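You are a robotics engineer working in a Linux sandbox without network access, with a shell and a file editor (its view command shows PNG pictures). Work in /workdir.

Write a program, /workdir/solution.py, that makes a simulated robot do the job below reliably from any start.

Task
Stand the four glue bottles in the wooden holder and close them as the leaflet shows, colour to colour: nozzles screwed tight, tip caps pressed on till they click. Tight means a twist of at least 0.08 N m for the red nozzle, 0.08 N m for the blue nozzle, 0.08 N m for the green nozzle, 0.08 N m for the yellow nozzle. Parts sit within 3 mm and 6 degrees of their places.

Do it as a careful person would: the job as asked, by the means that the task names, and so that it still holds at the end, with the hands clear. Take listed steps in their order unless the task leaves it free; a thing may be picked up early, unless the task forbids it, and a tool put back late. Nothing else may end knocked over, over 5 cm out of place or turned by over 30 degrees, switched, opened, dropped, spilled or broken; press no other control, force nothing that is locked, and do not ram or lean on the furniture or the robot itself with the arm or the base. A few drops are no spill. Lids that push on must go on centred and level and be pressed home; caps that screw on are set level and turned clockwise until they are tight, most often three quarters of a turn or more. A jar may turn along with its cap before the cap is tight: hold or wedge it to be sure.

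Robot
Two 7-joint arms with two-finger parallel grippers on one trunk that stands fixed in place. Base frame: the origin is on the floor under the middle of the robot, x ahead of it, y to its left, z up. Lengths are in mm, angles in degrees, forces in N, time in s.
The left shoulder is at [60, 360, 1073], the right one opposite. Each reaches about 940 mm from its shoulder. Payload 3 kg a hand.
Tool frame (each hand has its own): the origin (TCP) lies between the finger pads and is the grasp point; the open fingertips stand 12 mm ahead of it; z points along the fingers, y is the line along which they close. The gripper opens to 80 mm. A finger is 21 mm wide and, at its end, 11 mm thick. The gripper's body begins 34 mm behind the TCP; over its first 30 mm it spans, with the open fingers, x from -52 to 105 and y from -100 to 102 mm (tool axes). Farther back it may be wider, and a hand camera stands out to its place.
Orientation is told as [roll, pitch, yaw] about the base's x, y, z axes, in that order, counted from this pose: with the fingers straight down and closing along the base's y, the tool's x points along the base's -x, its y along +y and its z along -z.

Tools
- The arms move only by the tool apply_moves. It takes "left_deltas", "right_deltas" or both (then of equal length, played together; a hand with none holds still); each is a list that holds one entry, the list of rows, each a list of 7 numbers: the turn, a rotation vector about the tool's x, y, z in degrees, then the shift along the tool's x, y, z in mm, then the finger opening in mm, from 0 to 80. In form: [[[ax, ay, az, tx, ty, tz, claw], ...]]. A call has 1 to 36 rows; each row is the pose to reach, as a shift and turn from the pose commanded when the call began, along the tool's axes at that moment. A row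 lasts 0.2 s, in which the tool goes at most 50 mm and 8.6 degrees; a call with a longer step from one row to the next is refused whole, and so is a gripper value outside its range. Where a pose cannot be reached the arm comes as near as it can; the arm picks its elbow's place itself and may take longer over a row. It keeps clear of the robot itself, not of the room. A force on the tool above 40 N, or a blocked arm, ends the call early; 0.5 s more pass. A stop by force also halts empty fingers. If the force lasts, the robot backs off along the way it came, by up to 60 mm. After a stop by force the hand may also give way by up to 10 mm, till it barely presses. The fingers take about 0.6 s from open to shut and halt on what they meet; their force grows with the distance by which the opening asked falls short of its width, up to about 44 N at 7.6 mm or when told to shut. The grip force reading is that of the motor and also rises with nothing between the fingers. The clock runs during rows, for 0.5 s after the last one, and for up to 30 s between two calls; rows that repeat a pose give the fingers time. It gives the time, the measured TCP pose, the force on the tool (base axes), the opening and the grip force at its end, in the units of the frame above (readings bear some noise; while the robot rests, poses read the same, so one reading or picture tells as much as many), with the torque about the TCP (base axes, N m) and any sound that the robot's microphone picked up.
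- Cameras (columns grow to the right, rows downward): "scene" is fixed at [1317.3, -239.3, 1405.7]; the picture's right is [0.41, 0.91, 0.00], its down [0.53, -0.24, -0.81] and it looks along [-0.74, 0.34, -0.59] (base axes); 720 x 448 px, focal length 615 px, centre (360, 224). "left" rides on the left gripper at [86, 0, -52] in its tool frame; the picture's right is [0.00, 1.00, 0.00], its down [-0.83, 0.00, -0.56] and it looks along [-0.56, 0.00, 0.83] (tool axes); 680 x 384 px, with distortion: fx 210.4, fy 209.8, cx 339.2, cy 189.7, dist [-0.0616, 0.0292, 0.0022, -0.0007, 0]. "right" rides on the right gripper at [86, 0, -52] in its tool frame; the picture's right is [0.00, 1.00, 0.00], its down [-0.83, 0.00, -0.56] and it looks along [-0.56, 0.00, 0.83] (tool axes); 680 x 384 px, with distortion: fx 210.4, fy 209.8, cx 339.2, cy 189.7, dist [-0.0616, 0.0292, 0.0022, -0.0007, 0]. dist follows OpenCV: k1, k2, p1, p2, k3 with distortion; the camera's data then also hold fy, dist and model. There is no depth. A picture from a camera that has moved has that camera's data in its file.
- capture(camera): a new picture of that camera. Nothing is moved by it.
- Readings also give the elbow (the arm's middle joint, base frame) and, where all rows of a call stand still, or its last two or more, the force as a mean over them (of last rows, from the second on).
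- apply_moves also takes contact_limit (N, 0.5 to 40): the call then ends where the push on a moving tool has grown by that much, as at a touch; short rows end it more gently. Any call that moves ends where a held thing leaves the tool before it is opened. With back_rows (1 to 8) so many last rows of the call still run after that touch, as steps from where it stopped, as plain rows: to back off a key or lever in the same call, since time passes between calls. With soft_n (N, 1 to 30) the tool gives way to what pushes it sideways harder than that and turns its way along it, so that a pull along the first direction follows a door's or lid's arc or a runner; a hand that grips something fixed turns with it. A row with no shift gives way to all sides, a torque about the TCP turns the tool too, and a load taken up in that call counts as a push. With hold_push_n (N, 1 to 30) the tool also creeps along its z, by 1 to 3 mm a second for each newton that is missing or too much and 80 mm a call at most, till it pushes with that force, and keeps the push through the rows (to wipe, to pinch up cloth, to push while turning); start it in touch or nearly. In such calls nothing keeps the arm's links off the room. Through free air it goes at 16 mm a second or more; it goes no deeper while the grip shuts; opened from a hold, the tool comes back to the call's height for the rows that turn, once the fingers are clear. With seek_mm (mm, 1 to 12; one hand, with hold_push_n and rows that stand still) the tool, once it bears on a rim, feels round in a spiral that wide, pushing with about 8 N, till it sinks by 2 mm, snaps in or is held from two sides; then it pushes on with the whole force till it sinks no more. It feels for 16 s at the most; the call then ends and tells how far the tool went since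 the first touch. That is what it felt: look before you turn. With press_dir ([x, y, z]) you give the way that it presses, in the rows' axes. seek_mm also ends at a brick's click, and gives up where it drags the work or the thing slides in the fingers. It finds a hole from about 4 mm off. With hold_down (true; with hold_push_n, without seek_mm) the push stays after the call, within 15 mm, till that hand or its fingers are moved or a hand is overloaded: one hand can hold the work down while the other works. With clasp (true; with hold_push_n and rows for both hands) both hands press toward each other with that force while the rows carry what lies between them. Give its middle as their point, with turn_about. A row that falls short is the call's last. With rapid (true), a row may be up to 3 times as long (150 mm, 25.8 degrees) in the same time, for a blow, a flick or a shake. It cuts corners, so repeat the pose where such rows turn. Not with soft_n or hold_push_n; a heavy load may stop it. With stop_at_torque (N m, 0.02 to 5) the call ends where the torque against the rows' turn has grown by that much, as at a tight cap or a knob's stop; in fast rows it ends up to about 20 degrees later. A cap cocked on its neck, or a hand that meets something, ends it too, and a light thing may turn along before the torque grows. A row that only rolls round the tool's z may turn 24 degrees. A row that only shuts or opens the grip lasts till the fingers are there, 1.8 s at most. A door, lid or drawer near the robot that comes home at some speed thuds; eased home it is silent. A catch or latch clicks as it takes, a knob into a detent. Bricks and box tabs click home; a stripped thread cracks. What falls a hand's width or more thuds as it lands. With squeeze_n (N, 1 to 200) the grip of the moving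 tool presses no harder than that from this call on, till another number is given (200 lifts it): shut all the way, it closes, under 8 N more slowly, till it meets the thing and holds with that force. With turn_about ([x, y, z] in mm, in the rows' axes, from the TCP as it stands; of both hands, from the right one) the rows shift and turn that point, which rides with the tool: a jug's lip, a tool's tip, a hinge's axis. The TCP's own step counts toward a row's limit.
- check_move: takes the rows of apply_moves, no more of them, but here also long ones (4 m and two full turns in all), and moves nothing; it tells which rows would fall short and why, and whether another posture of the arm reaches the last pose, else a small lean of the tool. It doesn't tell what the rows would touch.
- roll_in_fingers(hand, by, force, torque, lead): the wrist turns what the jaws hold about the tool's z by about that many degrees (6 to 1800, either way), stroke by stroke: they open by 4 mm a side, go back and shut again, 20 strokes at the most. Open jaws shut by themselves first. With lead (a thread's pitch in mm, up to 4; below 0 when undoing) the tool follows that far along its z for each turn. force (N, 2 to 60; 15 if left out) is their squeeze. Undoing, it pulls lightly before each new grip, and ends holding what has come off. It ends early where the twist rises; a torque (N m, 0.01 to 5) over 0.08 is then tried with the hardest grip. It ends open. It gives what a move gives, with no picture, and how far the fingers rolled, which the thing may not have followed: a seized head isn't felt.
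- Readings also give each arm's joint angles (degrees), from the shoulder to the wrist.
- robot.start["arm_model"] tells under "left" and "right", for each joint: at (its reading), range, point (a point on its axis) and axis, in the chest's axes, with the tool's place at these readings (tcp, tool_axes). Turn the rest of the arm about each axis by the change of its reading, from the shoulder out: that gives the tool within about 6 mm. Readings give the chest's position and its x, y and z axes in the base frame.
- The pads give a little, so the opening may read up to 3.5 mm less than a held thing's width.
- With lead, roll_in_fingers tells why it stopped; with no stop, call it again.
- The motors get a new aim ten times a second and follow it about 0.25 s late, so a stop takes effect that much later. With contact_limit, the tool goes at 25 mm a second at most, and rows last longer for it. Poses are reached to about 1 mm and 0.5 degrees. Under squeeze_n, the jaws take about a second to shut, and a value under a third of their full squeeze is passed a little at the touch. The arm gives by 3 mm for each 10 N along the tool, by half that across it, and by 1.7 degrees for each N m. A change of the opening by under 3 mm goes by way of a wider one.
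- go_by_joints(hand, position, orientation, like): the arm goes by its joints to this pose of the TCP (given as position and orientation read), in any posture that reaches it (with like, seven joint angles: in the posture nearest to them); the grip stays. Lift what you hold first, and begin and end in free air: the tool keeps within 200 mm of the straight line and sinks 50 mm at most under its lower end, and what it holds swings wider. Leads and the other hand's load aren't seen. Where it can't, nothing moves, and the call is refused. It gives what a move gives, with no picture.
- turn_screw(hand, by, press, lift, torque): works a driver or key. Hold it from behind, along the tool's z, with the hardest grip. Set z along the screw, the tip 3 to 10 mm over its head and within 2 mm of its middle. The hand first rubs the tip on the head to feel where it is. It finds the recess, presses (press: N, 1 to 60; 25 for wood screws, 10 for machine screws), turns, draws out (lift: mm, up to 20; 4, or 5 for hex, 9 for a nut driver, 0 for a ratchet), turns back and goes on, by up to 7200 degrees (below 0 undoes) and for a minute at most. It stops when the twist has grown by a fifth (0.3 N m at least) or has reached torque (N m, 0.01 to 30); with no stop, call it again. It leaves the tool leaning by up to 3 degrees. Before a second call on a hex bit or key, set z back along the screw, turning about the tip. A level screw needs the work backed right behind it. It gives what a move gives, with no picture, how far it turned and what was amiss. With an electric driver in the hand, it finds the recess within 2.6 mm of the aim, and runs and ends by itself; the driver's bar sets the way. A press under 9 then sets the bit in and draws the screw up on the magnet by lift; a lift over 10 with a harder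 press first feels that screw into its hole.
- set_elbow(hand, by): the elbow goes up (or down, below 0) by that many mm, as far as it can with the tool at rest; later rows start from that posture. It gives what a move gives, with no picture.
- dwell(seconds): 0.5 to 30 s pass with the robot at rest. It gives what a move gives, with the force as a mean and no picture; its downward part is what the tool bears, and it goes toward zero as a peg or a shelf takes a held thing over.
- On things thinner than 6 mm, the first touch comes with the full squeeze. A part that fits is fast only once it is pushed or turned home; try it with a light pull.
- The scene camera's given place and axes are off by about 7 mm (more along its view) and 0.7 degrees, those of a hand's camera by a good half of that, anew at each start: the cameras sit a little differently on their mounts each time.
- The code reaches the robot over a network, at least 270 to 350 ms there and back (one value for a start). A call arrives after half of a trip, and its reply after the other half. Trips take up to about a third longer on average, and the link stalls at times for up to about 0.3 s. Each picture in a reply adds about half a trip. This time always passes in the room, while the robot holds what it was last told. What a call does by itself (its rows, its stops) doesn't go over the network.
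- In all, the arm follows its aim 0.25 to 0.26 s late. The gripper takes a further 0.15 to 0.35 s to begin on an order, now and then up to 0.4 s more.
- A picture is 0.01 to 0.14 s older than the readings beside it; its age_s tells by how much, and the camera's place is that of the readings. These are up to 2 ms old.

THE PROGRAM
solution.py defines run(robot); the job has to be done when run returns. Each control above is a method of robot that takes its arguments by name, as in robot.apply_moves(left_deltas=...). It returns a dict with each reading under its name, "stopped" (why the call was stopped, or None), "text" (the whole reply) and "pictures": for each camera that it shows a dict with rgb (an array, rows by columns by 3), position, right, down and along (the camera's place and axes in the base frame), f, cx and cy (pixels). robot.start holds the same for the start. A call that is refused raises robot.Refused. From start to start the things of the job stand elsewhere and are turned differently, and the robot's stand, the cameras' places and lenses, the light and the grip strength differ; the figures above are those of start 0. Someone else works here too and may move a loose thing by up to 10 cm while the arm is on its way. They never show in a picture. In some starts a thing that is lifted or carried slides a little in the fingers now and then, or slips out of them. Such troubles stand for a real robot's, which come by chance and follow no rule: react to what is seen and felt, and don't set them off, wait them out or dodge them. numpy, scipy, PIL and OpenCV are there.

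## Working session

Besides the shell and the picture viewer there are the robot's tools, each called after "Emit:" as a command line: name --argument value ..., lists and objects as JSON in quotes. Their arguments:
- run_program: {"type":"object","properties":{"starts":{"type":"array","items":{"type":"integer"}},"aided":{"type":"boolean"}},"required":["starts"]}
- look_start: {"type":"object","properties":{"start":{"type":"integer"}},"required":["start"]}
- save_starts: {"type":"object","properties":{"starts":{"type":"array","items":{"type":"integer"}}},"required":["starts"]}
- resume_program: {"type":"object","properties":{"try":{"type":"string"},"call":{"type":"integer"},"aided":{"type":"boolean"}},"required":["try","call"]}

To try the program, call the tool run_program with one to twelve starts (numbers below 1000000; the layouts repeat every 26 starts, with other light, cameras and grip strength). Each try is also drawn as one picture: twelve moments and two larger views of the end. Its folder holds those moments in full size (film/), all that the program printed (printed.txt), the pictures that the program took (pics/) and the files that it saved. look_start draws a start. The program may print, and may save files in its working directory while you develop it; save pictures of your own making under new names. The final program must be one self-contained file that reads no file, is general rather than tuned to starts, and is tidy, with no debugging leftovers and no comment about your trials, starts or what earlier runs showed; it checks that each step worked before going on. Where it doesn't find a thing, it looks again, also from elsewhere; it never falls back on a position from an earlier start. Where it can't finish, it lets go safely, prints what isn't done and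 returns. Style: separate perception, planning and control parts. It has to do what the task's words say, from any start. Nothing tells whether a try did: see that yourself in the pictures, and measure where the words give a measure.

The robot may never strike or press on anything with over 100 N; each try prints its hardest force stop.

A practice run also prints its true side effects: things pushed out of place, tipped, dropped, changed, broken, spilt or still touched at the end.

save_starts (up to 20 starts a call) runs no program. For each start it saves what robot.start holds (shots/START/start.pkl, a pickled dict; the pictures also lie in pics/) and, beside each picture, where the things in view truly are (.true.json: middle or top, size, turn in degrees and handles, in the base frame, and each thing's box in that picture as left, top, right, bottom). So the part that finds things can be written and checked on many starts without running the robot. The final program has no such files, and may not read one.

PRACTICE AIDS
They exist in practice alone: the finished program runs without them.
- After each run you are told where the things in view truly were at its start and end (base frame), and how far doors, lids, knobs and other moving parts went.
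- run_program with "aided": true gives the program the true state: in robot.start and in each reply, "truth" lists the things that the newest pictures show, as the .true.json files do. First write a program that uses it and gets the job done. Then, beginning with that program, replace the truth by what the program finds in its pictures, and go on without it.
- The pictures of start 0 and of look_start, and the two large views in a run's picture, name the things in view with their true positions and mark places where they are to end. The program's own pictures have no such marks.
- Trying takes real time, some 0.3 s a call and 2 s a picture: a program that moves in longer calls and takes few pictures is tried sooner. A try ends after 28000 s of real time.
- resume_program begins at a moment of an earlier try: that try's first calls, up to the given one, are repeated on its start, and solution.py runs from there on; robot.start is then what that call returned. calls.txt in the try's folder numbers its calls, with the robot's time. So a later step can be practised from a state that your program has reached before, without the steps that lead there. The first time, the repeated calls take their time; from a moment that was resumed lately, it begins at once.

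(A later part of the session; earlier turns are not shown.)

```bash
cd /workdir; sed -n 25,95p runs/013_start5/log.txt | cut -c1-250
```

```text
#27    refit green nozzle F[541.2  82.8 739.3]y-7l0.0 4.0 -> fit F[542.   83.  739.3]y-7l0.0 a0.66 n665  
#27    find green nozzle [614.9 159.9 739.3] 480.0 -> True  [1.0s]
#27    refit yellow nozzle F[660.1 -29.2 739.3]y-0l0.0 4.0 -> fit F[660.  -29.2 739.3]y-0l0.0 a0.79 n739  
#27    find yellow nozzle [614.9 159.9 739.3] 480.0 -> True  [1.2s]
#27    refit red tip cap F[767.2 326.8 739.3]y18l0.0 4.0 -> fit F[766.6 325.6 739.3]y18l0.0 a0.74 n214  
#27    find red tip cap [614.9 159.9 739.3] 480.0 -> True  
#27    refit blue tip cap F[686.7  50.1 739.3]y49l0.0 4.0 -> fit F[686.9  50.2 739.3]y49l0.0 a0.64 n387  
#27    find blue tip cap [614.9 159.9 739.3] 480.0 -> True  
#27    refit green tip cap F[440.3 237.  739.3]y-16l0.0 4.0 -> fit F[442.8 235.9 739.3]y-16l0.0 a0.58 n291  
#27    find green tip cap [614.9 159.9 739.3] 480.0 -> True  [1.0s]
#27    refit yellow tip cap F[714.8 -27.9 739.3]y39l0.0 4.0 -> fit F[715.  -28.3 739.3]y39l0.0 a0.85 n350  
#27    find yellow tip cap [614.9 159.9 739.3] 480.0 -> True  
#27    carrying None -> (1.4,left,GH[530.1 240.  756.2]y255t-20.0w29)  [1.7s]
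#27    carrying None -> (0.4,left,GH[796.1 253.2 753.8]y0t0.0w29)  
#27    carrying None -> (1.1,right,GH[542.   83.  756.2]y105t-20.0w29)  [1.3s]
#27    carrying None -> (0.5,right,GH[660.  -29.2 753.8]y165t0.0w29)  
#27    carrying None -> (0.4,left,GH[766.6 325.6 755.3]y-45t0.0w16)  
#27    carrying None -> (0.1,right,GH[686.9  50.2 755.3]y105t0.0w16)  
#27    carrying None -> (0.1,right,GH[442.8 235.9 755.3]y105t0.0w16)  
#27    carrying None -> (1.1,right,GH[715.  -28.3 755.3]y195t0.0w16)  [2.0s]
#27 > assemble red bottle
#27    carrying -> (0.9,left,GH[772.6  40.7 817.3]y-50t0.0w30)  
#32    look left [773.   39.5 862.6]
#32    refit red bottle F[772.6  40.7 739.3]y130l0.0 4.0 -> fit F[772.   40.9 739.3]y129l0.0 a0.66 n131  
#32    carrying -> (0.4,left,GH[772.   40.9 817.3]y-51t0.0w30)  
#32 > grip left red bottle GH[772.   40.9 817.3]y-51t0.0w30
#33    settle H[772.   40.9 854.3]y-51t0.0 1.2 -> None | [772.   40.4 855. ] F[0.1 0.7 0.7] op44.9 gf0.2 q[-128.  -74.  123.   55.   56.   75.  -45.]   
#34    lower 817.3 3.0 5.0 -> False | [773.4  42.  817.4] F[-0.8  0.  -0.2] op44.9 gf0.1 q[-130.  -77.  124.   54.   58.   72.  -45.]   
#35    jaws 0.0 -> None | [773.1  41.6 817.6] F[0.1 0.5 0. ] op29.5 gf26.6 q[-130.  -77.  124.   54.   58.   72.  -45.]   
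#36 > set_on
#38    look left [519.  160.4 869.2]
#38    in_hand red bottle F[-0.1 -0.3 78.1]y0l179.8 -> F[ 0.5 -0.4 76.7]y-0l179.2  
#38    measure_seat red bottle -> F[519.2 160.  747.3]y90l0.0  
#40    settle H[519.7 158.6 858. ]y270t0.7 0.5 -> None | [519.8 158.6 857.5] F[ 0.   0.  -1.9] op29.5 gf27.1 q[ -85.  -39.  112.  133.   54.   45. -103.]   
#42    lower 820.0 1.5 5.0 -> True | [520.  158.8 825.8] F[0.1 0.8 0.1] op29.5 gf26.7 q[ -90.  -42.  118.  132.   59.   43. -105.]  stopped in row 5 (left hand): the force on the tool changed by as much as was asked; the commanded pose now lies on th
#43    jaws 45.0 -> None | [520.  158.8 825.8] F[-0.3 -0.5 -1. ] op44.4 gf0.1 q[ -90.  -42.  118.  132.   59.   43. -105.]   
#45    look left [519.2 158.6 870.8]
#45    refit red bottle F[519.2 160.  747.3]y90l0.0 1.2 0.0 -> fit F[519.8 159.9 747.3]y90l0.0 a0.65 n103  
#45 > assemble blue bottle
#45    carrying -> (1.3,left,GH[562.1  15.1 817.3]y-60t0.0w30)  
#47    look left [562.6  15.6 862. ]
#47    refit blue bottle F[562.1  15.1 739.3]y120l0.0 4.0 -> fit F[562.2  15.4 739.3]y120l0.0 a0.72 n126  
#47    carrying -> (1.2,left,GH[562.2  15.4 817.3]y-60t0.0w30)  
#47 > grip left blue bottle GH[562.2  15.4 817.3]y-60t0.0w30
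#49    settle H[562.2  15.4 854.3]y-60t0.0 1.2 -> None | [561.9  15.4 854.2] F[-0.8  0.   0.8] op44.4 gf0.1 q[-89. -53. 117. 110.  58.  57. -60.]   
#50    lower 817.3 3.0 5.0 -> False | [561.8  15.8 816.9] F[-0.6 -0.5 -0.1] op44.4 gf0.1 q[-92. -56. 121. 109.  61.  54. -61.]   
#51    jaws 0.0 -> None | [561.7  15.7 816.9] F[-0.5 -0.3  1.1] op29.4 gf26.2 q[-91. -56. 121. 109.  61.  54. -61.]   
#52 > set_on
#54    look left [582.5 159.8 871.2]
#54    in_hand blue bottle F[-0.5  0.  77.6]y-0l180.0 -> F[-0.2  0.  76.8]y0l179.6  
#54    measure_seat blue bottle -> F[583.1 160.8 747.3]y90l0.0  
#56    settle H[583.1 160.5 858.1]y-90t0.3 0.5 -> None | [582.9 160.4 857.7] F[ 0.2  0.1 -2.1] op29.4 gf26.5 q[ -98.  -43.  118.  122.   52.   49. -103.]   
#57    lower 820.1 1.5 5.0 -> True | [583.2 160.7 830. ] F[-0.7 -0.3 -0.4] op29.4 gf26.2 q[-101.  -45.  122.  120.   55.   48. -104.]  stopped in row 20 (left hand): the force on the tool changed by as much as was asked; the commanded pose now lies o
#60    look left [582.9 158.6 869.8]
#60    in_hand blue bottle F[-0.2  0.  76.8]y0l179.6 -> F[ 0.  0. 76.]y0l179.4  
#60    measure_seat blue bottle -> F[583.3 159.8 747.3]y90l0.0  
#64    settle H[583.2 158.9 857.4]y-90t0.6 0.5 -> None | [583.1 158.6 857.7] F[-1.2 -0.2 -1.8] op29.4 gf26.3 q[ -98.  -43.  118.  122.   52.   48. -103.]   
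#65    lower 819.4 1.5 5.0 -> True | [582.5 159.1 831.6] F[ 1.   1.8 -1.5] op29.4 gf26.1 q[-100.  -45.  121.  121.   55.   46. -104.]  stopped in row 20 (left hand): the force on the tool changed by as much as was asked; the commanded pose now lies o
#68    look left [582.4 158.7 869.3]
#68    in_hand blue bottle F[ 0.  0. 76.]y0l179.4 -> F[-0.1  0.  76.5]y0l179.5  
#68    measure_seat blue bottle -> F[583.1 160.2 747.3]y90l0.0  
#73    settle H[584.3 159.7 857.8]y-90t0.5 0.5 -> None | [584.6 159.2 857.4] F[ 0.1 -0.7 -1.4] op29.4 gf25.9 q[ -99.  -43.  118.  121.   52.   50. -103.]   
#74    lower 819.8 1.5 5.0 -> True | [584.4 159.4 830.3] F[ 0.8  0.  -0.2] op29.4 gf26.5 q[-101.  -46.  122.  120.   55.   48. -104.]  stopped in row 20 (left hand): the force on the tool changed by as much as was asked; the commanded pose now lies o
#77    look left [582.7 158.5 869.2]
#77    in_hand blue bottle F[-0.1  0.  76.5]y0l179.5 -> F[ 0.   0.  76.2]y0l179.4  
#77    measure_seat blue bottle -> F[583.2 160.6 747.3]y90l0.0  
#82    settle H[582.  159.8 857.5]y-90t0.6 0.5 -> None | [581.7 159.4 856.6] F[-0.2  0.  -0.7] op29.4 gf26.1 q[ -98.  -43.  118.  122.   52.   48. -102.]   
#83    lower 819.5 1.5 5.0 -> True | [582.2 159.4 830.5] F[ 0.8 -0.6 -0.2] op29.4 gf26.0 q[-101.  -45.  122.  121.   55.   47. -104.]  stopped in row 20 (left hand): the force on the tool changed by as much as was asked; the commanded pose now lies o
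#86    look left [582.4 158.2 870.4]
#86    in_hand blue bottle F[ 0.   0.  76.2]y0l179.4 -> F[ 0.  0. 76.]y0l179.3  
#86    measure_seat blue bottle -> F[583.4 160.1 747.3]y90l0.0  
```

```bash
cd /workdir; ls; wc -l src/*; cat dev/build.sh; cat dev/x_log.py
```

```text
dev
pics
runs
shots
solution.py
src
start0
  172 src/a_base.py
  129 src/b_view.py
  117 src/c_edges.py
  127 src/d_holder.py
  123 src/e_shapes.py
   58 src/f_search.py
  181 src/g_room.py
  104 src/h_kin.py
  198 src/i_plan.py
  107 src/k_arm.py
  316 src/m_skills.py
   60 src/z_job.py
 1692 total
#!/bin/bash
cd /workdir; cat src/*.py "$@" > solution.py; python3 -c "import ast;ast.parse(open('/workdir/solution.py').read())"


import pickle as _pk, time as _tm, traceback as _tb, json as _js
np.set_printoptions(precision=1, suppress=True, linewidth=200)
_LOG = []
_ST = {"w": None, "n": 0, "pics": []}
def _f(x):
    if isinstance(x, Frame): return f"F{x.p}y{x.yaw:.0f}l{x.lean:.1f}"
    if isinstance(x, HandPose): return f"H{x.p}y{x.yaw:.0f}t{x.tilt:.1f}"
    if isinstance(x, Fit): return f"fit {_f(x.frame)} a{x.agreement:.2f} n{sum(t.sought for t in x.traces)}"
    if isinstance(x, Grasp): return f"G{_f(x.pose)}w{x.width:.0f}"
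    if isinstance(x, Arm): return x.hand
    if isinstance(x, View): return "view"
    if isinstance(x, float): return f"{x:.1f}"
    if isinstance(x, (tuple, list)): return "(" + ",".join(map(_f, x[:4])) + ")"
    return str(x)
def _log(*a):
    with open("log.txt", "a") as f: f.write(f"#{_ST['n']} " + " ".join(map(str, a)) + "\n")
def _wrap(cls, name, post=None, pre=False):
    fn = getattr(cls, name)
    def w(self, *a, **k):
        if pre: _log(">", name, *map(_f, a))
        t = _tm.process_time()
        r = fn(self, *a, **k)
        if not pre: _log("  ", name, *[_f(x) for x in a if not isinstance(x, (View, list))], "->", _f(r), post(self) if post else "", f"[{_tm.process_time()-t:.1f}s]" if _tm.process_time()-t > 1 else "")
        return r
    setattr(cls, name, w)
_arm = lambda s: f"| {s.tool.p} F{s.read('force')} op{s.opening} gf{s.read('grip_force')} q{s.read('joint angles').round()} {s.reply.get('heard') or ''} {(s.reply['stopped'] or '')[:150]}"
for _n in ("lower", "jaws", "roll", "settle"): _wrap(Arm, _n, _arm)
for _n in ("assemble", "seek", "recover", "put_down", "lay_down", "screw_tight", "press_from_above", "set_on", "grip"): _wrap(Worker, _n, pre=True)
for _n in ("refit", "find", "in_hand", "measure_seat"): _wrap(Scene, _n)
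_wrap(Planner, "carrying")
_look = Arm.look
def _look2(self):
    v = _look(self)
    w = _ST["w"]
    _ST["pics"].append(dict(n=_ST["n"], hand=self.hand, tool=(v.tool.p, v.tool.R), opening=v.opening, error=self.mount.error.change, given=(self.mount.given.p, self.mount.given.R),
        holder=(w.scene.holder.frame.p, w.scene.holder.frame.yaw, w.scene.holder.order) if w.scene else None,
        parts={str(p): (p.frame.p, p.frame.R, p.placed) for p in w.scene.parts.values() if p.frame} if w.scene else None,
        load=(str(w.load.part), w.load.held.p, w.load.held.R) if w.load else None, truth=_ST.get("truth")))
    _pk.dump(_ST["pics"], open("looks.pkl", "wb"))
    _log("   look", self.hand, v.tool.p)
    return v
Arm.look = _look2
_init = Worker.__init__
def _init2(self, robot):
    _init(self, robot); _ST["w"] = self
Worker.__init__ = _init2
class _Spy:
    def __init__(s, r): s._r = r; s.start = r.start; s.Refused = r.Refused
    def __getattr__(s, n):
        fn = getattr(s._r, n)
        def w(**k):
            _ST["n"] += 1
            r = fn(**k)
            if n == "capture": _ST["truth"] = r.get("truth")
            elif r.get("stopped") and "contact_limit" not in k or r.get("heard"): _log("   !!", n, "t", r["time_s"], r.get("heard"), r["stopped"])
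            return r
        return w
_run = run
_print = print
def print(*a):
    _log("PRINT", *a); _print(*a)
def run(robot):
    try: _run(_Spy(robot))
    except Exception:
        _log(_tb.format_exc()); _print(_tb.format_exc()[-600:])
```

```bash
cd /workdir; cat src/a_base.py src/h_kin.py src/k_arm.py
```

```text
"""Stands four glue bottles in their holder, screws on the nozzles and presses on the tip caps.

The file has five parts: sizes and geometry, perception, planning, control, and the job that joins them.
Lengths are in mm, angles in degrees, forces in N.
"""
import itertools
from dataclasses import dataclass
from functools import cached_property, lru_cache

import cv2
import numpy as np
from scipy.sparse.csgraph import connected_components
from scipy.spatial import ConvexHull
from scipy.spatial.distance import cdist
from scipy.spatial.transform import Rotation

# ======================================================================================================================
# Sizes and geometry
# ======================================================================================================================

HANDS = ("left", "right")
COLOURS = ("red", "blue", "green", "yellow")

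# The holder's frame lies on the table under its middle: x along the pockets, the colour marks on the -y rail.
HOLDER_SIZE = np.array([254.4, 85.0, 38.0])
HOLDER_PLATE = np.array([302.0, 85.0, 8.0])
POCKET_SIZE = np.array([32.4, 59.4])
POCKET_X = 64.0 * (np.arange(4) - 1.5)
MARK_Y = (-41.2, -31.2)

UP = np.array([0.0, 0.0, 1.0])
TOOL_DOWN = np.diag([-1.0, 1.0, -1.0])


def turn(axis, degrees):
    return Rotation.from_euler(axis, degrees, degrees=True).as_matrix()


def wrap(angle, period=360.0):
    return (angle + period / 2) % period - period / 2


def heading(vector):
    return float(np.degrees(np.arctan2(vector[1], vector[0])))


def unit(vectors):
    return vectors / np.maximum(np.linalg.norm(vectors, axis=-1, keepdims=True), 1e-9)


def circle(radius, count):
    angles = np.linspace(0, 2 * np.pi, count, endpoint=False)
    return radius * np.c_[np.cos(angles), np.sin(angles), np.zeros(count)]


def ramp(values, zero, one):
    return np.clip((values - zero) / (one - zero), 0.0, 1.0)


@dataclass(frozen=True, eq=False)
class Frame:
    """A place and a set of axes."""
    p: np.ndarray
    R: np.ndarray

    @staticmethod
    def upright(x, y, z, yaw=0.0):
        return Frame(np.array([x, y, z], float), turn("z", yaw))

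    @staticmethod
    def step(change):
        """The frame of a shift (three numbers) and a rotation vector (three more)."""
        return Frame(np.array(change[:3], float), cv2.Rodrigues(np.radians(np.array(change[3:6], float)))[0])

    def __matmul__(self, other):
        return Frame(self.p + self.R @ other.p, self.R @ other.R)

    def __call__(self, points):
        return np.asarray(points, float) @ self.R.T + self.p

    @property
    def inverse(self):
        return Frame(-self.R.T @ self.p, self.R.T)

    @property
    def change(self):
        return np.r_[self.p, Rotation.from_matrix(self.R).as_rotvec(degrees=True)]

    @property
    def yaw(self):
        return heading(self.R[:, 0])

    @property
    def lean(self):
        """The angle between the frame's z and the vertical."""
        return float(np.degrees(np.arccos(np.clip(self.R[2, 2], -1.0, 1.0))))

    def shifted(self, by):
        return Frame(self.p + by, self.R)


@dataclass(frozen=True, eq=False)
class HandPose:
    """A tool pose with a level closing line: yaw about the vertical, then tilt about the closing line."""
    p: np.ndarray
    yaw: float
    tilt: float = 0.0

    @cached_property
    def frame(self):
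        return Frame(np.asarray(self.p, float), turn("z", self.yaw) @ TOOL_DOWN @ turn("y", self.tilt))

    @staticmethod
    def nearest(frame):
        yaw = heading(frame.R[:, 1]) - 90.0
        rest = (turn("z", yaw) @ TOOL_DOWN).T @ frame.R
        return HandPose(frame.p, yaw, float(np.degrees(np.arctan2(rest[0, 2], rest[2, 2]))))

    def shifted(self, by):
        return HandPose(self.p + by, self.yaw, self.tilt)

    def at_height(self, z):
        return self.shifted((z - self.p[2]) * UP)

    def towards(self, other, share):
        return HandPose(self.p + share * (other.p - self.p), self.yaw + share * (other.yaw - self.yaw),
                        self.tilt + share * (other.tilt - self.tilt))


@dataclass(frozen=True, eq=False)
class Solid:
    """A convex body: its corners, and the outward normals and offsets of its faces."""
    corners: np.ndarray
    normals: np.ndarray
    offsets: np.ndarray

    @staticmethod
    def around(corners):
        planes = np.unique(ConvexHull(corners).equations.round(3), axis=0)
        return Solid(np.array(corners, float), planes[:, :3], planes[:, 3])

    @staticmethod
    def box(low, high):
        return Solid.around(list(itertools.product(*zip(low, high))))

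    def at(self, frame):
        normals = self.normals @ frame.R.T
        return Solid(frame(self.corners), normals, self.offsets - normals @ frame.p)

    def down_to(self, level):
        """The solid together with all that lies under it."""
        return Solid.around(np.vstack([self.corners, self.corners * (1, 1, 0) + level * UP]))

    def distance(self, points):
        """How far the points are outside at the least; negative inside."""
        return (points @ self.normals.T + self.offsets).max(-1)

    def hides(self, points, eye, margin):
        """Whether the solid, grown by the margin, holds each point or stands between it and the eye."""
        outside = points @ self.normals.T + self.offsets - margin
        rate = (eye - points) @ self.normals.T
        crossing = -outside / np.where(np.abs(rate) < 1e-9, 1e-9, rate)
        return (np.where(rate <= -1e-9, crossing, 0.0).max(1, initial=0.0)
                < np.where(rate > -1e-9, crossing, 1.0).min(1, initial=1.0))


def finger_solids(opening):
    """Convex pieces of the two fingers in the tool's frame."""
    sections = [(12.0, 9.0, 0.0, 11.0), (-6.0, 9.5, 0.0, 15.0), (-20.0, 10.5, 6.0, 23.0), (-36.0, 10.5, 0.0, 26.5)]
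    rings = [np.array([(x, opening / 2 + y, z) for x in (-half, half) for y in (inner, outer)])
             for z, half, inner, outer in sections]
    return [Solid.around(np.vstack(pair) * (1, side, 1)) for pair in zip(rings, rings[1:]) for side in (-1, 1)]

# ======================================================================================================================
# Planning: what an arm can reach
# ======================================================================================================================

WRIST_RADIUS = 54.0


class Chain:
    """An arm's kinematics, from the model that the robot gives."""

    def __init__(self, model, chest):
        self.zero = np.array(model["at"], float)
        self.limits = np.array(model["range"], float)
        self.points = chest(model["point"])
        self.axes = unit(np.array(model["axis"], float) @ chest.R.T)
        self.tool = chest @ Frame(np.array(model["tcp"], float),
                                  Rotation.from_matrix(np.array(model["tool_axes"], float).T).as_matrix())
        self.shoulder = self.points[0]
        self.sense = float(np.sign(self.shoulder[1] - chest.p[1]))

    def forward(self, joints):
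        """The tool's frame, and a point on each joint's axis with the axis."""
        p, R, axes, points = np.zeros(3), np.eye(3), [], []
        for axis, point, angle in zip(self.axes, self.points, np.radians(joints - self.zero)):
            axes.append(R @ axis)
            points.append(p + R @ point)
            R = R @ cv2.Rodrigues(axis * angle)[0]
            p = points[-1] - R @ point
        return Frame(p, R) @ self.tool, np.array(points), np.array(axes)

    def azimuth(self, point):
        return heading(point - self.shoulder)

    def wound(self, pose, wrist=None):
        """The same pose, its yaw counted as the last joint would wind to it (or has wound, at that angle)."""
        middle = self.azimuth(pose.p) + self.sense * (self.limits[6].mean() if wrist is None else wrist)
        return HandPose(pose.p, middle + wrap(pose.yaw - middle), pose.tilt)

    def solve(self, pose):
        """The joints of the elbow-up posture at this pose, or None where it is out of reach."""
        wrist = pose.frame((0.0, 0.0, -207.0))
        reach = np.hypot(np.linalg.norm((wrist - self.shoulder)[:2]) - 88, wrist[2] - self.shoulder[2])
        if reach > 725:
            return None
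        azimuth = self.azimuth(wrist)
        joints = np.array([-self.sense * azimuth, 25.0, 0.0, 105.0, 0.0, 50.0,
                           self.sense * (self.wound(pose).yaw - azimuth)])
        scale, goal = np.array([1, 1, 1, 5, 5, 5.0]), pose.frame
        for _ in range(25):
            tool, points, axes = self.forward(joints)
            error = np.r_[goal.p - tool.p, np.degrees(cv2.Rodrigues(goal.R @ tool.R.T)[0].ravel())] * scale
            if np.linalg.norm(error) < 0.5:
                return joints
            jacobian = np.vstack([np.radians(np.cross(axes, tool.p - points)).T, axes.T])
            jacobian = np.delete(jacobian * scale[:, None], 2, axis=1)
            step = np.linalg.solve(jacobian.T @ jacobian + 0.05 * np.eye(6), jacobian.T @ error)
            joints = joints + np.insert(step * min(1.0, 25 / np.abs(step).max()), 2, 0.0)
        return None

    def spare(self, joints):
        """Degrees to spare before a joint's limit, a stretched elbow or a straight wrist; negative if there are none."""
        if joints is None:
            return -90.0
        return float(min((joints - self.limits[:, 0]).min() - 8, (self.limits[:, 1] - joints).min() - 8,
                         joints[3] - 34, joints[5] - 2))

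    def ease(self, pose):
        return self.spare(self.solve(pose))

    def wrist_balls(self, joints):
        """The middles of balls, WRIST_RADIUS in size, that hold the wrist's housing and the forearm."""
        tool, points, _ = self.forward(joints)
        bulge = unit(np.cross(points[5] - tool.p, tool.R[:, 2]))
        forearm = np.linspace(points[5], points[3], 6)[1:4]
        return np.vstack([points[5] + np.outer((-15, 30, 75), bulge), forearm, forearm[0] + 60 * bulge])

    def nearest_easy(self, pose):
        """The pose, drawn towards the shoulder as far as it takes to be within easy reach."""
        inward = unit((self.shoulder - pose.p) * (1, 1, 0))
        for distance in range(0, 240, 20):
            if self.ease(pose.shifted(distance * inward)) > 12:
                return pose.shifted(distance * inward)
        return None

    @property
    def rest(self):
        """High in front of the own shoulder, out of the other arm's way."""
        return HandPose(self.shoulder + (330.0, 0.0, 190.0), 0.0)


# Wrist angle, tilt, height over the table, and offset of the hand from the spot, along its view and along the holder.
SURVEY = ((80, 15, 230, 0, -70), (35, -12, 175, -50, 40), (-10, 20, 270, -30, 0), (-85, 0, 200, -20, 80),
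          (-130, 25, 175, 30, 0), (-170, 5, 220, -20, -70))


def survey_poses(chain, holder):
    """Hand poses from which the holder and the table round it are seen from all sides."""
    for wrist, tilt, height, ahead, along in SURVEY:
        yaw = chain.azimuth(holder.frame.p) + chain.sense * wrist
        pose = chain.nearest_easy(HandPose(holder.frame((along, 0.0, height)) + turn("z", yaw)[:, 0] * ahead, yaw, tilt))
        if pose:
            yield pose



# ======================================================================================================================
# Control: moving one arm
# ======================================================================================================================

class Trouble(Exception):
    """A step did not work."""


class Arm:
    """One arm. It keeps track of the commanded pose, from which the robot counts each call's rows."""

    def __init__(self, robot, hand):
        self.robot, self.hand, self.reply = robot, hand, robot.start
        chest = Frame(np.array(robot.start["chest position"], float), np.array(robot.start["chest axes"], float).T)
        self.chain = Chain(robot.start["arm_model"][hand], chest)
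        self.mount = Mount(robot.start["pictures"][hand], self.tool)
        self.first_view = View(robot.start["pictures"][hand], self.mount, self.tool, self.opening)
        self.commanded = self.tool
        self.claw = float(np.clip(round(self.opening), 0, 80))
        self.sounds = ""

    def read(self, name):
        return np.array(self.reply[f"{self.hand}_{name}"], float)

    @property
    def tool(self):
        return Frame(self.read("position"), turn("xyz", self.read("orientation")) @ TOOL_DOWN)

    @property
    def opening(self):
        return float(self.read("opening"))

    @property
    def pose(self):
        return self.chain.wound(HandPose.nearest(self.commanded), self.read("joint angles")[6])

    def note(self, reply):
        self.reply = reply
        self.sounds += f"{reply.get('heard') or ''} "

    def play(self, frames, **options):
        """Runs through these tool frames, one a row. Gives the reason if the robot stopped early."""
        for first in range(0, len(frames), 20):
            batch = frames[first:first + 20]
            changes = [(self.commanded.inverse @ frame).change for frame in batch]
            rows = [[*map(float, change[3:]), *map(float, change[:3]), float(self.claw)] for change in changes]
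            self.note(self.robot.apply_moves(**{f"{self.hand}_deltas": [rows]}, **options))
            if self.reply["stopped"]:
                self.commanded = self.tool
                return self.reply["stopped"]
            self.commanded = batch[-1]
        return None

    def glide(self, *goals, step=40.0, **options):
        """Moves along straight legs through the poses, slowing down at the end of the last."""
        frames, here = [], self.pose
        for number, goal in enumerate(goals, 1):
            goal = self.chain.wound(goal)
            rows = max(np.linalg.norm(goal.p - here.p) / step,
                       np.hypot(goal.yaw - here.yaw, goal.tilt - here.tilt) / 8.0, 1e-3)
            shares = np.arange(1, np.ceil(rows) + 1) / np.ceil(rows)
            if number == len(goals) and step > 10 and rows > 0.2:
                shares = np.r_[shares[:-1], 1 - np.array([0.4, 0.1, 0.0]) / np.ceil(rows)]
            frames += [here.towards(goal, share).frame for share in shares]
            here = goal
        return self.play(frames, **options)

    def go(self, *goals, **options):
        """A move through free air, which has to arrive."""
        stopped = self.glide(*goals, **options)
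        miss = (self.tool.inverse @ goals[-1].frame).change
        if stopped or np.linalg.norm(miss[:3]) > 8 or np.linalg.norm(miss[3:]) > 3:
            self.commanded = self.tool
            raise Trouble(f"the {self.hand} hand did not arrive ({stopped or 'out of reach'})")

    def settle(self, pose, tolerance):
        """Goes to the pose, and comes down to it afresh while the hand reads too far to one side."""
        self.go(pose, step=8.0)
        for _ in range(4):
            if np.linalg.norm((self.tool.p - pose.p)[:2]) < tolerance:
                break
            self.go(pose.shifted(2.5 * UP), pose, step=1.3)

    def lower(self, z, step, force):
        """Goes straight down to this height or to a touch. Tells whether it was stopped."""
        return bool(self.glide(self.pose.at_height(z), step=step, contact_limit=force))

    def rise(self, by, step=15.0):
        self.go(self.pose.shifted(by * UP), step=step)

    def jaws(self, opening, **options):
        """Opens or shuts the fingers and waits until they are still."""
        self.claw = opening
        self.play([self.commanded], **options)
        if opening and abs(self.opening - opening) > 3:
            self.play([self.commanded] * 3)

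    def roll(self, degrees, **options):
        """Turns what is between the fingers, stroke by stroke; gives how far they rolled and why they stopped."""
        self.note(self.robot.roll_in_fingers(hand=self.hand, by=degrees, **options))
        self.commanded, self.claw = self.tool, float(np.clip(round(self.opening), 0, 80))
        return abs(float(self.reply.get("fingers rolled", 0.0))), self.reply["stopped"] or ""

    def look(self):
        return View(self.robot.capture(camera=self.hand)["pictures"][self.hand], self.mount, self.tool, self.opening)
```

```bash
cd /workdir; cat src/m_skills.py src/z_job.py
```

```text
# ======================================================================================================================
# Control: the skills
# ======================================================================================================================

SQUEEZE = {BOTTLE: 30.0, NOZZLE: 30.0, CAP: 200.0}
TOUCH = 5.0
TIGHT = 0.15
LOOK_HEIGHT = 45.0
NUDGES = ((0, 0), (0, 0), (1, 0), (-1, 0), (0, 1), (0, -1))


@dataclass
class Load:
    """A part between the fingers: its frame in the tool's, and the grasp that took it."""
    arm: Arm
    part: Part
    held: Frame
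    grasp: Grasp

    @property
    def gripped(self):
        return self.grasp.width - 4.5 < self.arm.opening < self.grasp.width + 2.5

    @property
    def foot(self):
        return self.arm.tool(self.held.p)


class Worker:
    """Both arms at work in the scene. One works at a time, while the other rests out of its way."""

    def __init__(self, robot):
        self.arms = [Arm(robot, hand) for hand in HANDS]
        self.scene = self.load = None
        self.last_seen = {}

    # ---- getting about

    def take_turn(self, arm):
        if arm is not self.arms[0]:
            self.park(self.arms[0])
            self.arms.reverse()

    def park(self, arm):
        if self.scene:
            self.travel(arm, arm.chain.rest)
        else:
            arm.go(arm.pose.at_height(max(arm.pose.p[2], arm.chain.shoulder[2])), arm.chain.rest)

    def travel(self, arm, goal):
        load = [self.load.held(solid.corners) for solid in self.load.part.shape.solids] if self.load else []
        arm.go(*route(self.scene, arm.chain, arm.pose, goal, load))

    # ---- looking

    def survey(self):
        """Finds the holder, the cameras' mounts and everything on the table."""
        views = [arm.first_view for arm in self.arms]
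        holder = self.first_sight(views)
        self.park(self.arms[1])
        for arm in list(self.arms):
            self.take_turn(arm)
            for pose in survey_poses(arm.chain, holder):
                arm.go(pose)
                views.append(arm.look())
        self.scene = Scene(calibrate(views), views)

    def first_sight(self, views):
        """A rough pose of the holder, from the pictures at hand or else from new ones high over the table."""
        spotted = list(filter(None, map(spot_holder, views)))
        for arm, ahead, yaw in itertools.product(list(self.arms), (450.0, 620.0), (0.0, -90.0)):
            if spotted:
                break
            self.park(self.arms[1])
            self.take_turn(arm)
            arm.go(HandPose(arm.chain.shoulder * (1, 0.2, 1) + (ahead, 0.0, 40.0), arm.chain.sense * yaw))
            spotted = list(filter(None, [spot_holder(arm.look())]))
        if not spotted:
            raise Trouble("the holder is nowhere to be seen")
        return max(spotted, key=lambda found: found[1].agreement)[0]

    def look_round(self, point, count):
        """Pictures of a place from several sides."""
        arm = min(self.arms, key=lambda arm: np.linalg.norm(arm.chain.shoulder - point) + 60 * (arm is not self.arms[0]))
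        self.take_turn(arm)
        views = []
        for pose in itertools.islice(viewing_poses(self.scene, arm.chain, point), count):
            self.travel(arm, pose)
            views.append(arm.look())
        return views

    def seek(self, part):
        """Finds a part whose place is not known: where it was last, then all round the holder."""
        holder = self.scene.holder.frame
        places = [self.last_seen[part]] if part in self.last_seen else []
        places += [holder((x, y, 0.0)) for x, y in ((0, 0), (-130, -110), (130, -110), (130, 130), (-130, 130))]
        for place in places:
            if self.scene.find(part, self.look_round(place, 3), place, 280.0, fallen=True):
                return
        raise Trouble(f"the {part} is nowhere to be seen")

    def lose(self, part, place):
        part.frame, part.placed, part.done = None, False, False
        self.last_seen[part] = place * (1, 1, 0) + self.scene.table * UP

    # ---- taking and setting down

    def take(self, part, aside=False):
        """Picks the part up. Tells whether the grasp will do for its seat, or only to put it down better."""
        hovering = None
        for _ in range(6):
            if part.frame is None:
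                self.seek(part)
            planner = Planner(self.scene, part)
            _, arm, grasp = (np.inf, None, None) if aside else planner.carrying(self.arms, [self.scene.seat(part, SET)])
            direct = arm is not None
            if not direct:
                _, arm, grasp = planner.carrying(self.arms, planner.free_seats())
            if arm is None:
                raise Trouble(f"there is no way to grasp the {part}")
            hover = grasp.pose.shifted(LOOK_HEIGHT * UP)
            if hovering is arm and np.linalg.norm((arm.commanded.inverse @ hover.frame).change) < 12:
                self.grip(arm, part, grasp)
                return direct
            self.take_turn(arm)
            arm.claw = grasp.opening
            self.travel(arm, hover)
            view, hovering = arm.look(), arm
            self.scene.follow_moved(view)
            if not self.scene.confirm(part, view):
                hovering = None
                if not self.scene.find(part, [view], part.frame.p, 130.0):
                    self.lose(part, part.frame.p)
        raise Trouble(f"the {part} does not stay where it was seen")

    def grip(self, arm, part, grasp):
        """From just above the part: down round it, shut the fingers, and lift."""
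        arm.settle(grasp.pose.shifted((LOOK_HEIGHT - 8) * UP), 1.2)
        if arm.lower(grasp.pose.p[2], 3.0, TOUCH) and arm.tool.p[2] > grasp.pose.p[2] + 2.5:
            self.lose(part, part.frame.p)
            raise Trouble(f"the fingers met something over the {part}")
        held = arm.tool.inverse @ part.frame
        arm.jaws(0.0, squeeze_n=SQUEEZE[part.shape])
        across = held((0.0, 0.0, GRIP_HEIGHT[part.shape]))[1]
        self.load = Load(arm, part, held.shifted((0.0, -across, 0.0)), grasp)
        self.lose(part, part.frame.p)
        if not self.load.gripped:
            raise Trouble(f"the fingers did not close on the {part}")
        arm.rise(20.0, step=8.0)

    def offer(self, seats, rim):
        """Carries the load to just over one of the seats, rim mm higher, and measures how it sits in the hand."""
        load, arm = self.load, self.load.arm
        for _ in range(3):
            planner = Planner(self.scene, load.part)
            cost, seat, yaw = planner.placing(arm.chain, load.held, load.grasp.opening, seats, arm.pose.yaw)
            if cost == np.inf:
                raise Trouble(f"the {load.part} cannot be set down as it is held")
            hover = holding(load.held, seat, yaw).shifted((rim + 16.0) * UP)
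            if np.linalg.norm((arm.commanded.inverse @ hover.frame).change) < 25:
                arm.go(hover, step=8.0)
            else:
                self.travel(arm, hover)
            view = arm.look()
            held = self.scene.in_hand(load.part, load.held, view) if load.gripped else None
            if held is None:
                raise Trouble(f"the {load.part} is not properly between the fingers")
            slid, load.held = (load.held.inverse @ held).change, held
            if np.linalg.norm(slid[3:5]) < 5 and np.linalg.norm(slid[:3]) < 8:
                return view, seat, yaw
        raise Trouble(f"the {load.part} keeps moving in the fingers")

    def set_on(self):
        """Sets the load on its seat and keeps hold of it."""
        load, arm, part, scene = self.load, self.load.arm, self.load.part, self.scene
        depth = RIM[part.shape] - SET[part.shape]
        for nudge in NUDGES:
            view, _, yaw = self.offer([scene.seat(part, SET)], depth)
            seat = scene.measure_seat(part, view)
            if seat is None:
                raise Trouble(f"the seat of the {part} is not as expected")
            yaw = yaw if part.shape is not BOTTLE else min(placing_yaws(BOTTLE, load.held, seat), key=lambda other: abs(wrap(other - yaw)))
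            pose = holding(load.held, seat.shifted(1.2 * np.array([*nudge, 0.0])), yaw)
            arm.settle(pose.shifted((depth + 4.0) * UP), 0.5)
            stopped = arm.lower(pose.p[2] - 4.0, 1.5, TOUCH)
            if not load.gripped:
                raise Trouble(f"the {part} left the fingers")
            if stopped and load.foot[2] - seat.p[2] < min(depth / 2, 3.5):
                part.frame, part.placed = seat, True
                return
            arm.rise(max(pose.p[2] + depth + 16.0 - arm.tool.p[2], 2.0), step=6.0)
        raise Trouble(f"the {part} does not go onto its seat")

    def put_down(self):
        """Stands the load on a free place on the table."""
        load, arm = self.load, self.load.arm
        _, seat, yaw = self.offer(Planner(self.scene, load.part).free_seats(), 0.0)
        pose = holding(load.held, seat, yaw)
        arm.go(pose.shifted(6.0 * UP), step=8.0)
        arm.lower(pose.p[2] - 4.0, 1.5, TOUCH)
        load.part.frame = seat
        self.let_go()
        arm.rise(LOOK_HEIGHT)

    def let_go(self):
        load, self.load = self.load, None
        load.arm.jaws(load.grasp.opening)

    # ---- closing

    def screw_tight(self, nozzle):
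        """Turns a nozzle that sits on its neck until the twist says that it is tight."""
        opening = round(NOZZLE.size[0] + GRIP_GAP)
        choice = Planner(self.scene, nozzle).from_above(self.arms, nozzle.frame((0.0, 0.0, GRIP_HEIGHT[NOZZLE])), opening)
        if not choice:
            raise Trouble(f"no hand reaches the {nozzle} from straight above")
        arm, pose = choice
        self.take_turn(arm)
        arm.claw = opening
        self.travel(arm, pose.shifted(LOOK_HEIGHT * UP))
        if not self.scene.measure_stack(nozzle, arm.look()):
            self.lose(nozzle, nozzle.frame.p)
            raise Trouble(f"the {nozzle} is not on its bottle")
        pose = HandPose(nozzle.frame((0.0, 0.0, GRIP_HEIGHT[NOZZLE])), pose.yaw)
        arm.settle(pose.shifted(20.0 * UP), 0.6)
        if arm.lower(pose.p[2], 3.0, TOUCH):
            raise Trouble(f"the fingers met something beside the {nozzle}")
        _, stop = arm.roll(1100.0, force=20.0, torque=TIGHT, lead=THREAD_LEAD)
        arm.jaws(opening)
        arm.rise(LOOK_HEIGHT)
        if not (self.scene.measure_stack(nozzle, arm.look()) and self.scene.proud(nozzle) < 2.0 and "torque" in stop):
            raise Trouble(f"the {nozzle} did not come tight")

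    def press_held(self):
        """Presses the cap that the fingers hold on its nozzle until it clicks."""
        arm = self.load.arm
        for force in (14.0, 20.0):
            if "snap" not in arm.sounds:
                arm.lower(arm.tool.p[2] - 12.0, 1.0, force)
        return "snap" in arm.sounds

    def press_from_above(self, cap):
        """Presses a cap that sits on its nozzle with the shut fingertips until it clicks."""
        choice = Planner(self.scene, cap).from_above(self.arms, cap.frame((0.0, 0.0, CAP.size[2] + 12.0)), 0.0)
        if not choice:
            raise Trouble(f"no hand reaches the {cap} from straight above")
        arm, pose = choice
        self.take_turn(arm)
        self.travel(arm, pose.shifted(25.0 * UP))
        if not self.scene.measure_stack(cap, arm.look()):
            self.lose(cap, cap.frame.p)
            raise Trouble(f"the {cap} is not on its nozzle")
        arm.jaws(0.0, squeeze_n=15.0)
        pose = HandPose(cap.frame((0.0, 0.0, CAP.size[2] + 12.0)), pose.yaw)
        arm.settle(pose.shifted(5.0 * UP), 0.8)
        arm.sounds = ""
        arm.lower(pose.p[2] - 14.0, 1.0, 22.0)
        arm.rise(LOOK_HEIGHT)
        arm.jaws(40.0)
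        if not (self.scene.measure_stack(cap, arm.look()) and self.scene.proud(cap) < 2.0):
            raise Trouble(f"the {cap} did not go home")

    # ---- whole steps

    def assemble(self, part):
        """Brings one part from wherever it is to its finished state."""
        clicked = False
        while not part.placed:
            if not self.take(part):
                self.put_down()
                raise Trouble(f"the {part} had to be put down for a better grasp")
            arm = self.load.arm
            arm.sounds = ""
            self.set_on()
            clicked = part.shape is CAP and self.press_held()
            self.let_go()
            arm.rise(LOOK_HEIGHT, step=10.0)
            if part.shape is not NOZZLE and not self.scene.measure_stack(part, arm.look()):
                self.lose(part, part.frame.p)
                raise Trouble(f"the {part} did not stay on its seat")
        if part.shape is NOZZLE:
            self.screw_tight(part)
        if part.shape is CAP and not clicked:
            self.press_from_above(part)
        part.done = True

    def move_aside(self, part):
        """Takes a part from a place that the full holder would wall in, and stands it where there is room."""
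        self.take(part, aside=True)
        self.put_down()

    def recover(self):
        """After a trouble: frees the hand without dropping what it holds, and lifts it clear."""
        arm, load = self.arms[0], self.load
        if load and load.gripped:
            try:
                arm.rise(20.0, step=8.0)
                self.put_down()
            except Trouble:
                if self.load and load.gripped:
                    self.lay_down()
        if self.load:
            if not load.part.placed:
                self.lose(load.part, arm.tool.p)
            self.let_go()
        arm.glide(arm.pose.shifted(LOOK_HEIGHT * UP), step=10.0)

    def lay_down(self):
        """Lowers the load, however it is held, until it touches the table."""
        arm, seats = self.load.arm, Planner(self.scene, self.load.part).free_seats()
        if seats:
            above = HandPose(seats[0].p + (self.load.part.shape.size[2] + 20.0) * UP, arm.pose.yaw)
            self.travel(arm, arm.chain.nearest_easy(above) or above)
        arm.lower(self.scene.table + 12.0, 2.0, TOUCH)


# ======================================================================================================================
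# The job
# ======================================================================================================================

ROUNDS = 5
AWKWARD = 4.0


def attempt(worker, step, part):
    try:
        step(part)
    except Trouble as trouble:
        print(f"Setback: {trouble}.")
        worker.recover()


def free_walled_in(worker, walled_in):
    """Moves aside those of the parts that can be had more easily now than later, and strikes them off."""
    for part, cost in list(walled_in.items()):
        if part.frame is None or part.placed:
            del walled_in[part]
        elif Planner(worker.scene, part).carrying(worker.arms, None)[0] < cost - 1.0:
            del walled_in[part]
            attempt(worker, worker.move_aside, part)


def work_through(worker):
    """The leaflet's steps in their order: all bottles, then all nozzles, then all tip caps."""
    scene = worker.scene
    costs = {part: later_cost(scene, worker.arms, part) for part in scene.parts.values()
             if part.frame and part.shape is not BOTTLE}
    walled_in = {part: cost for part, cost in costs.items() if cost > AWKWARD}

    def distance_from_walled_in(part):
        return min((np.linalg.norm(part.frame.p - other.frame.p) for other in walled_in if part.frame and other.frame), default=0)

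    for shape, _ in itertools.product(SHAPES, range(ROUNDS)):
        for part in sorted((scene.parts[shape, colour] for colour in scene.holder.order), key=distance_from_walled_in):
            base = scene.base(part)
            if not part.done and (base is None or base.done):
                walled_in.pop(part, None)
                free_walled_in(worker, walled_in)
                attempt(worker, worker.assemble, part)


def run(robot):
    worker = Worker(robot)
    try:
        worker.survey()
        work_through(worker)
    except (Trouble, robot.Refused) as trouble:
        print(f"Stopped: {trouble}.")
    try:
        worker.park(worker.arms[0])
    except (Trouble, robot.Refused) as trouble:
        print(f"Could not draw back: {trouble}.")
    left = [str(part) for part in worker.scene.parts.values() if not part.done] if worker.scene else ["everything"]
    print(f"Not done: {', '.join(left)}." if left else "All four bottles stand closed in the holder.")
```

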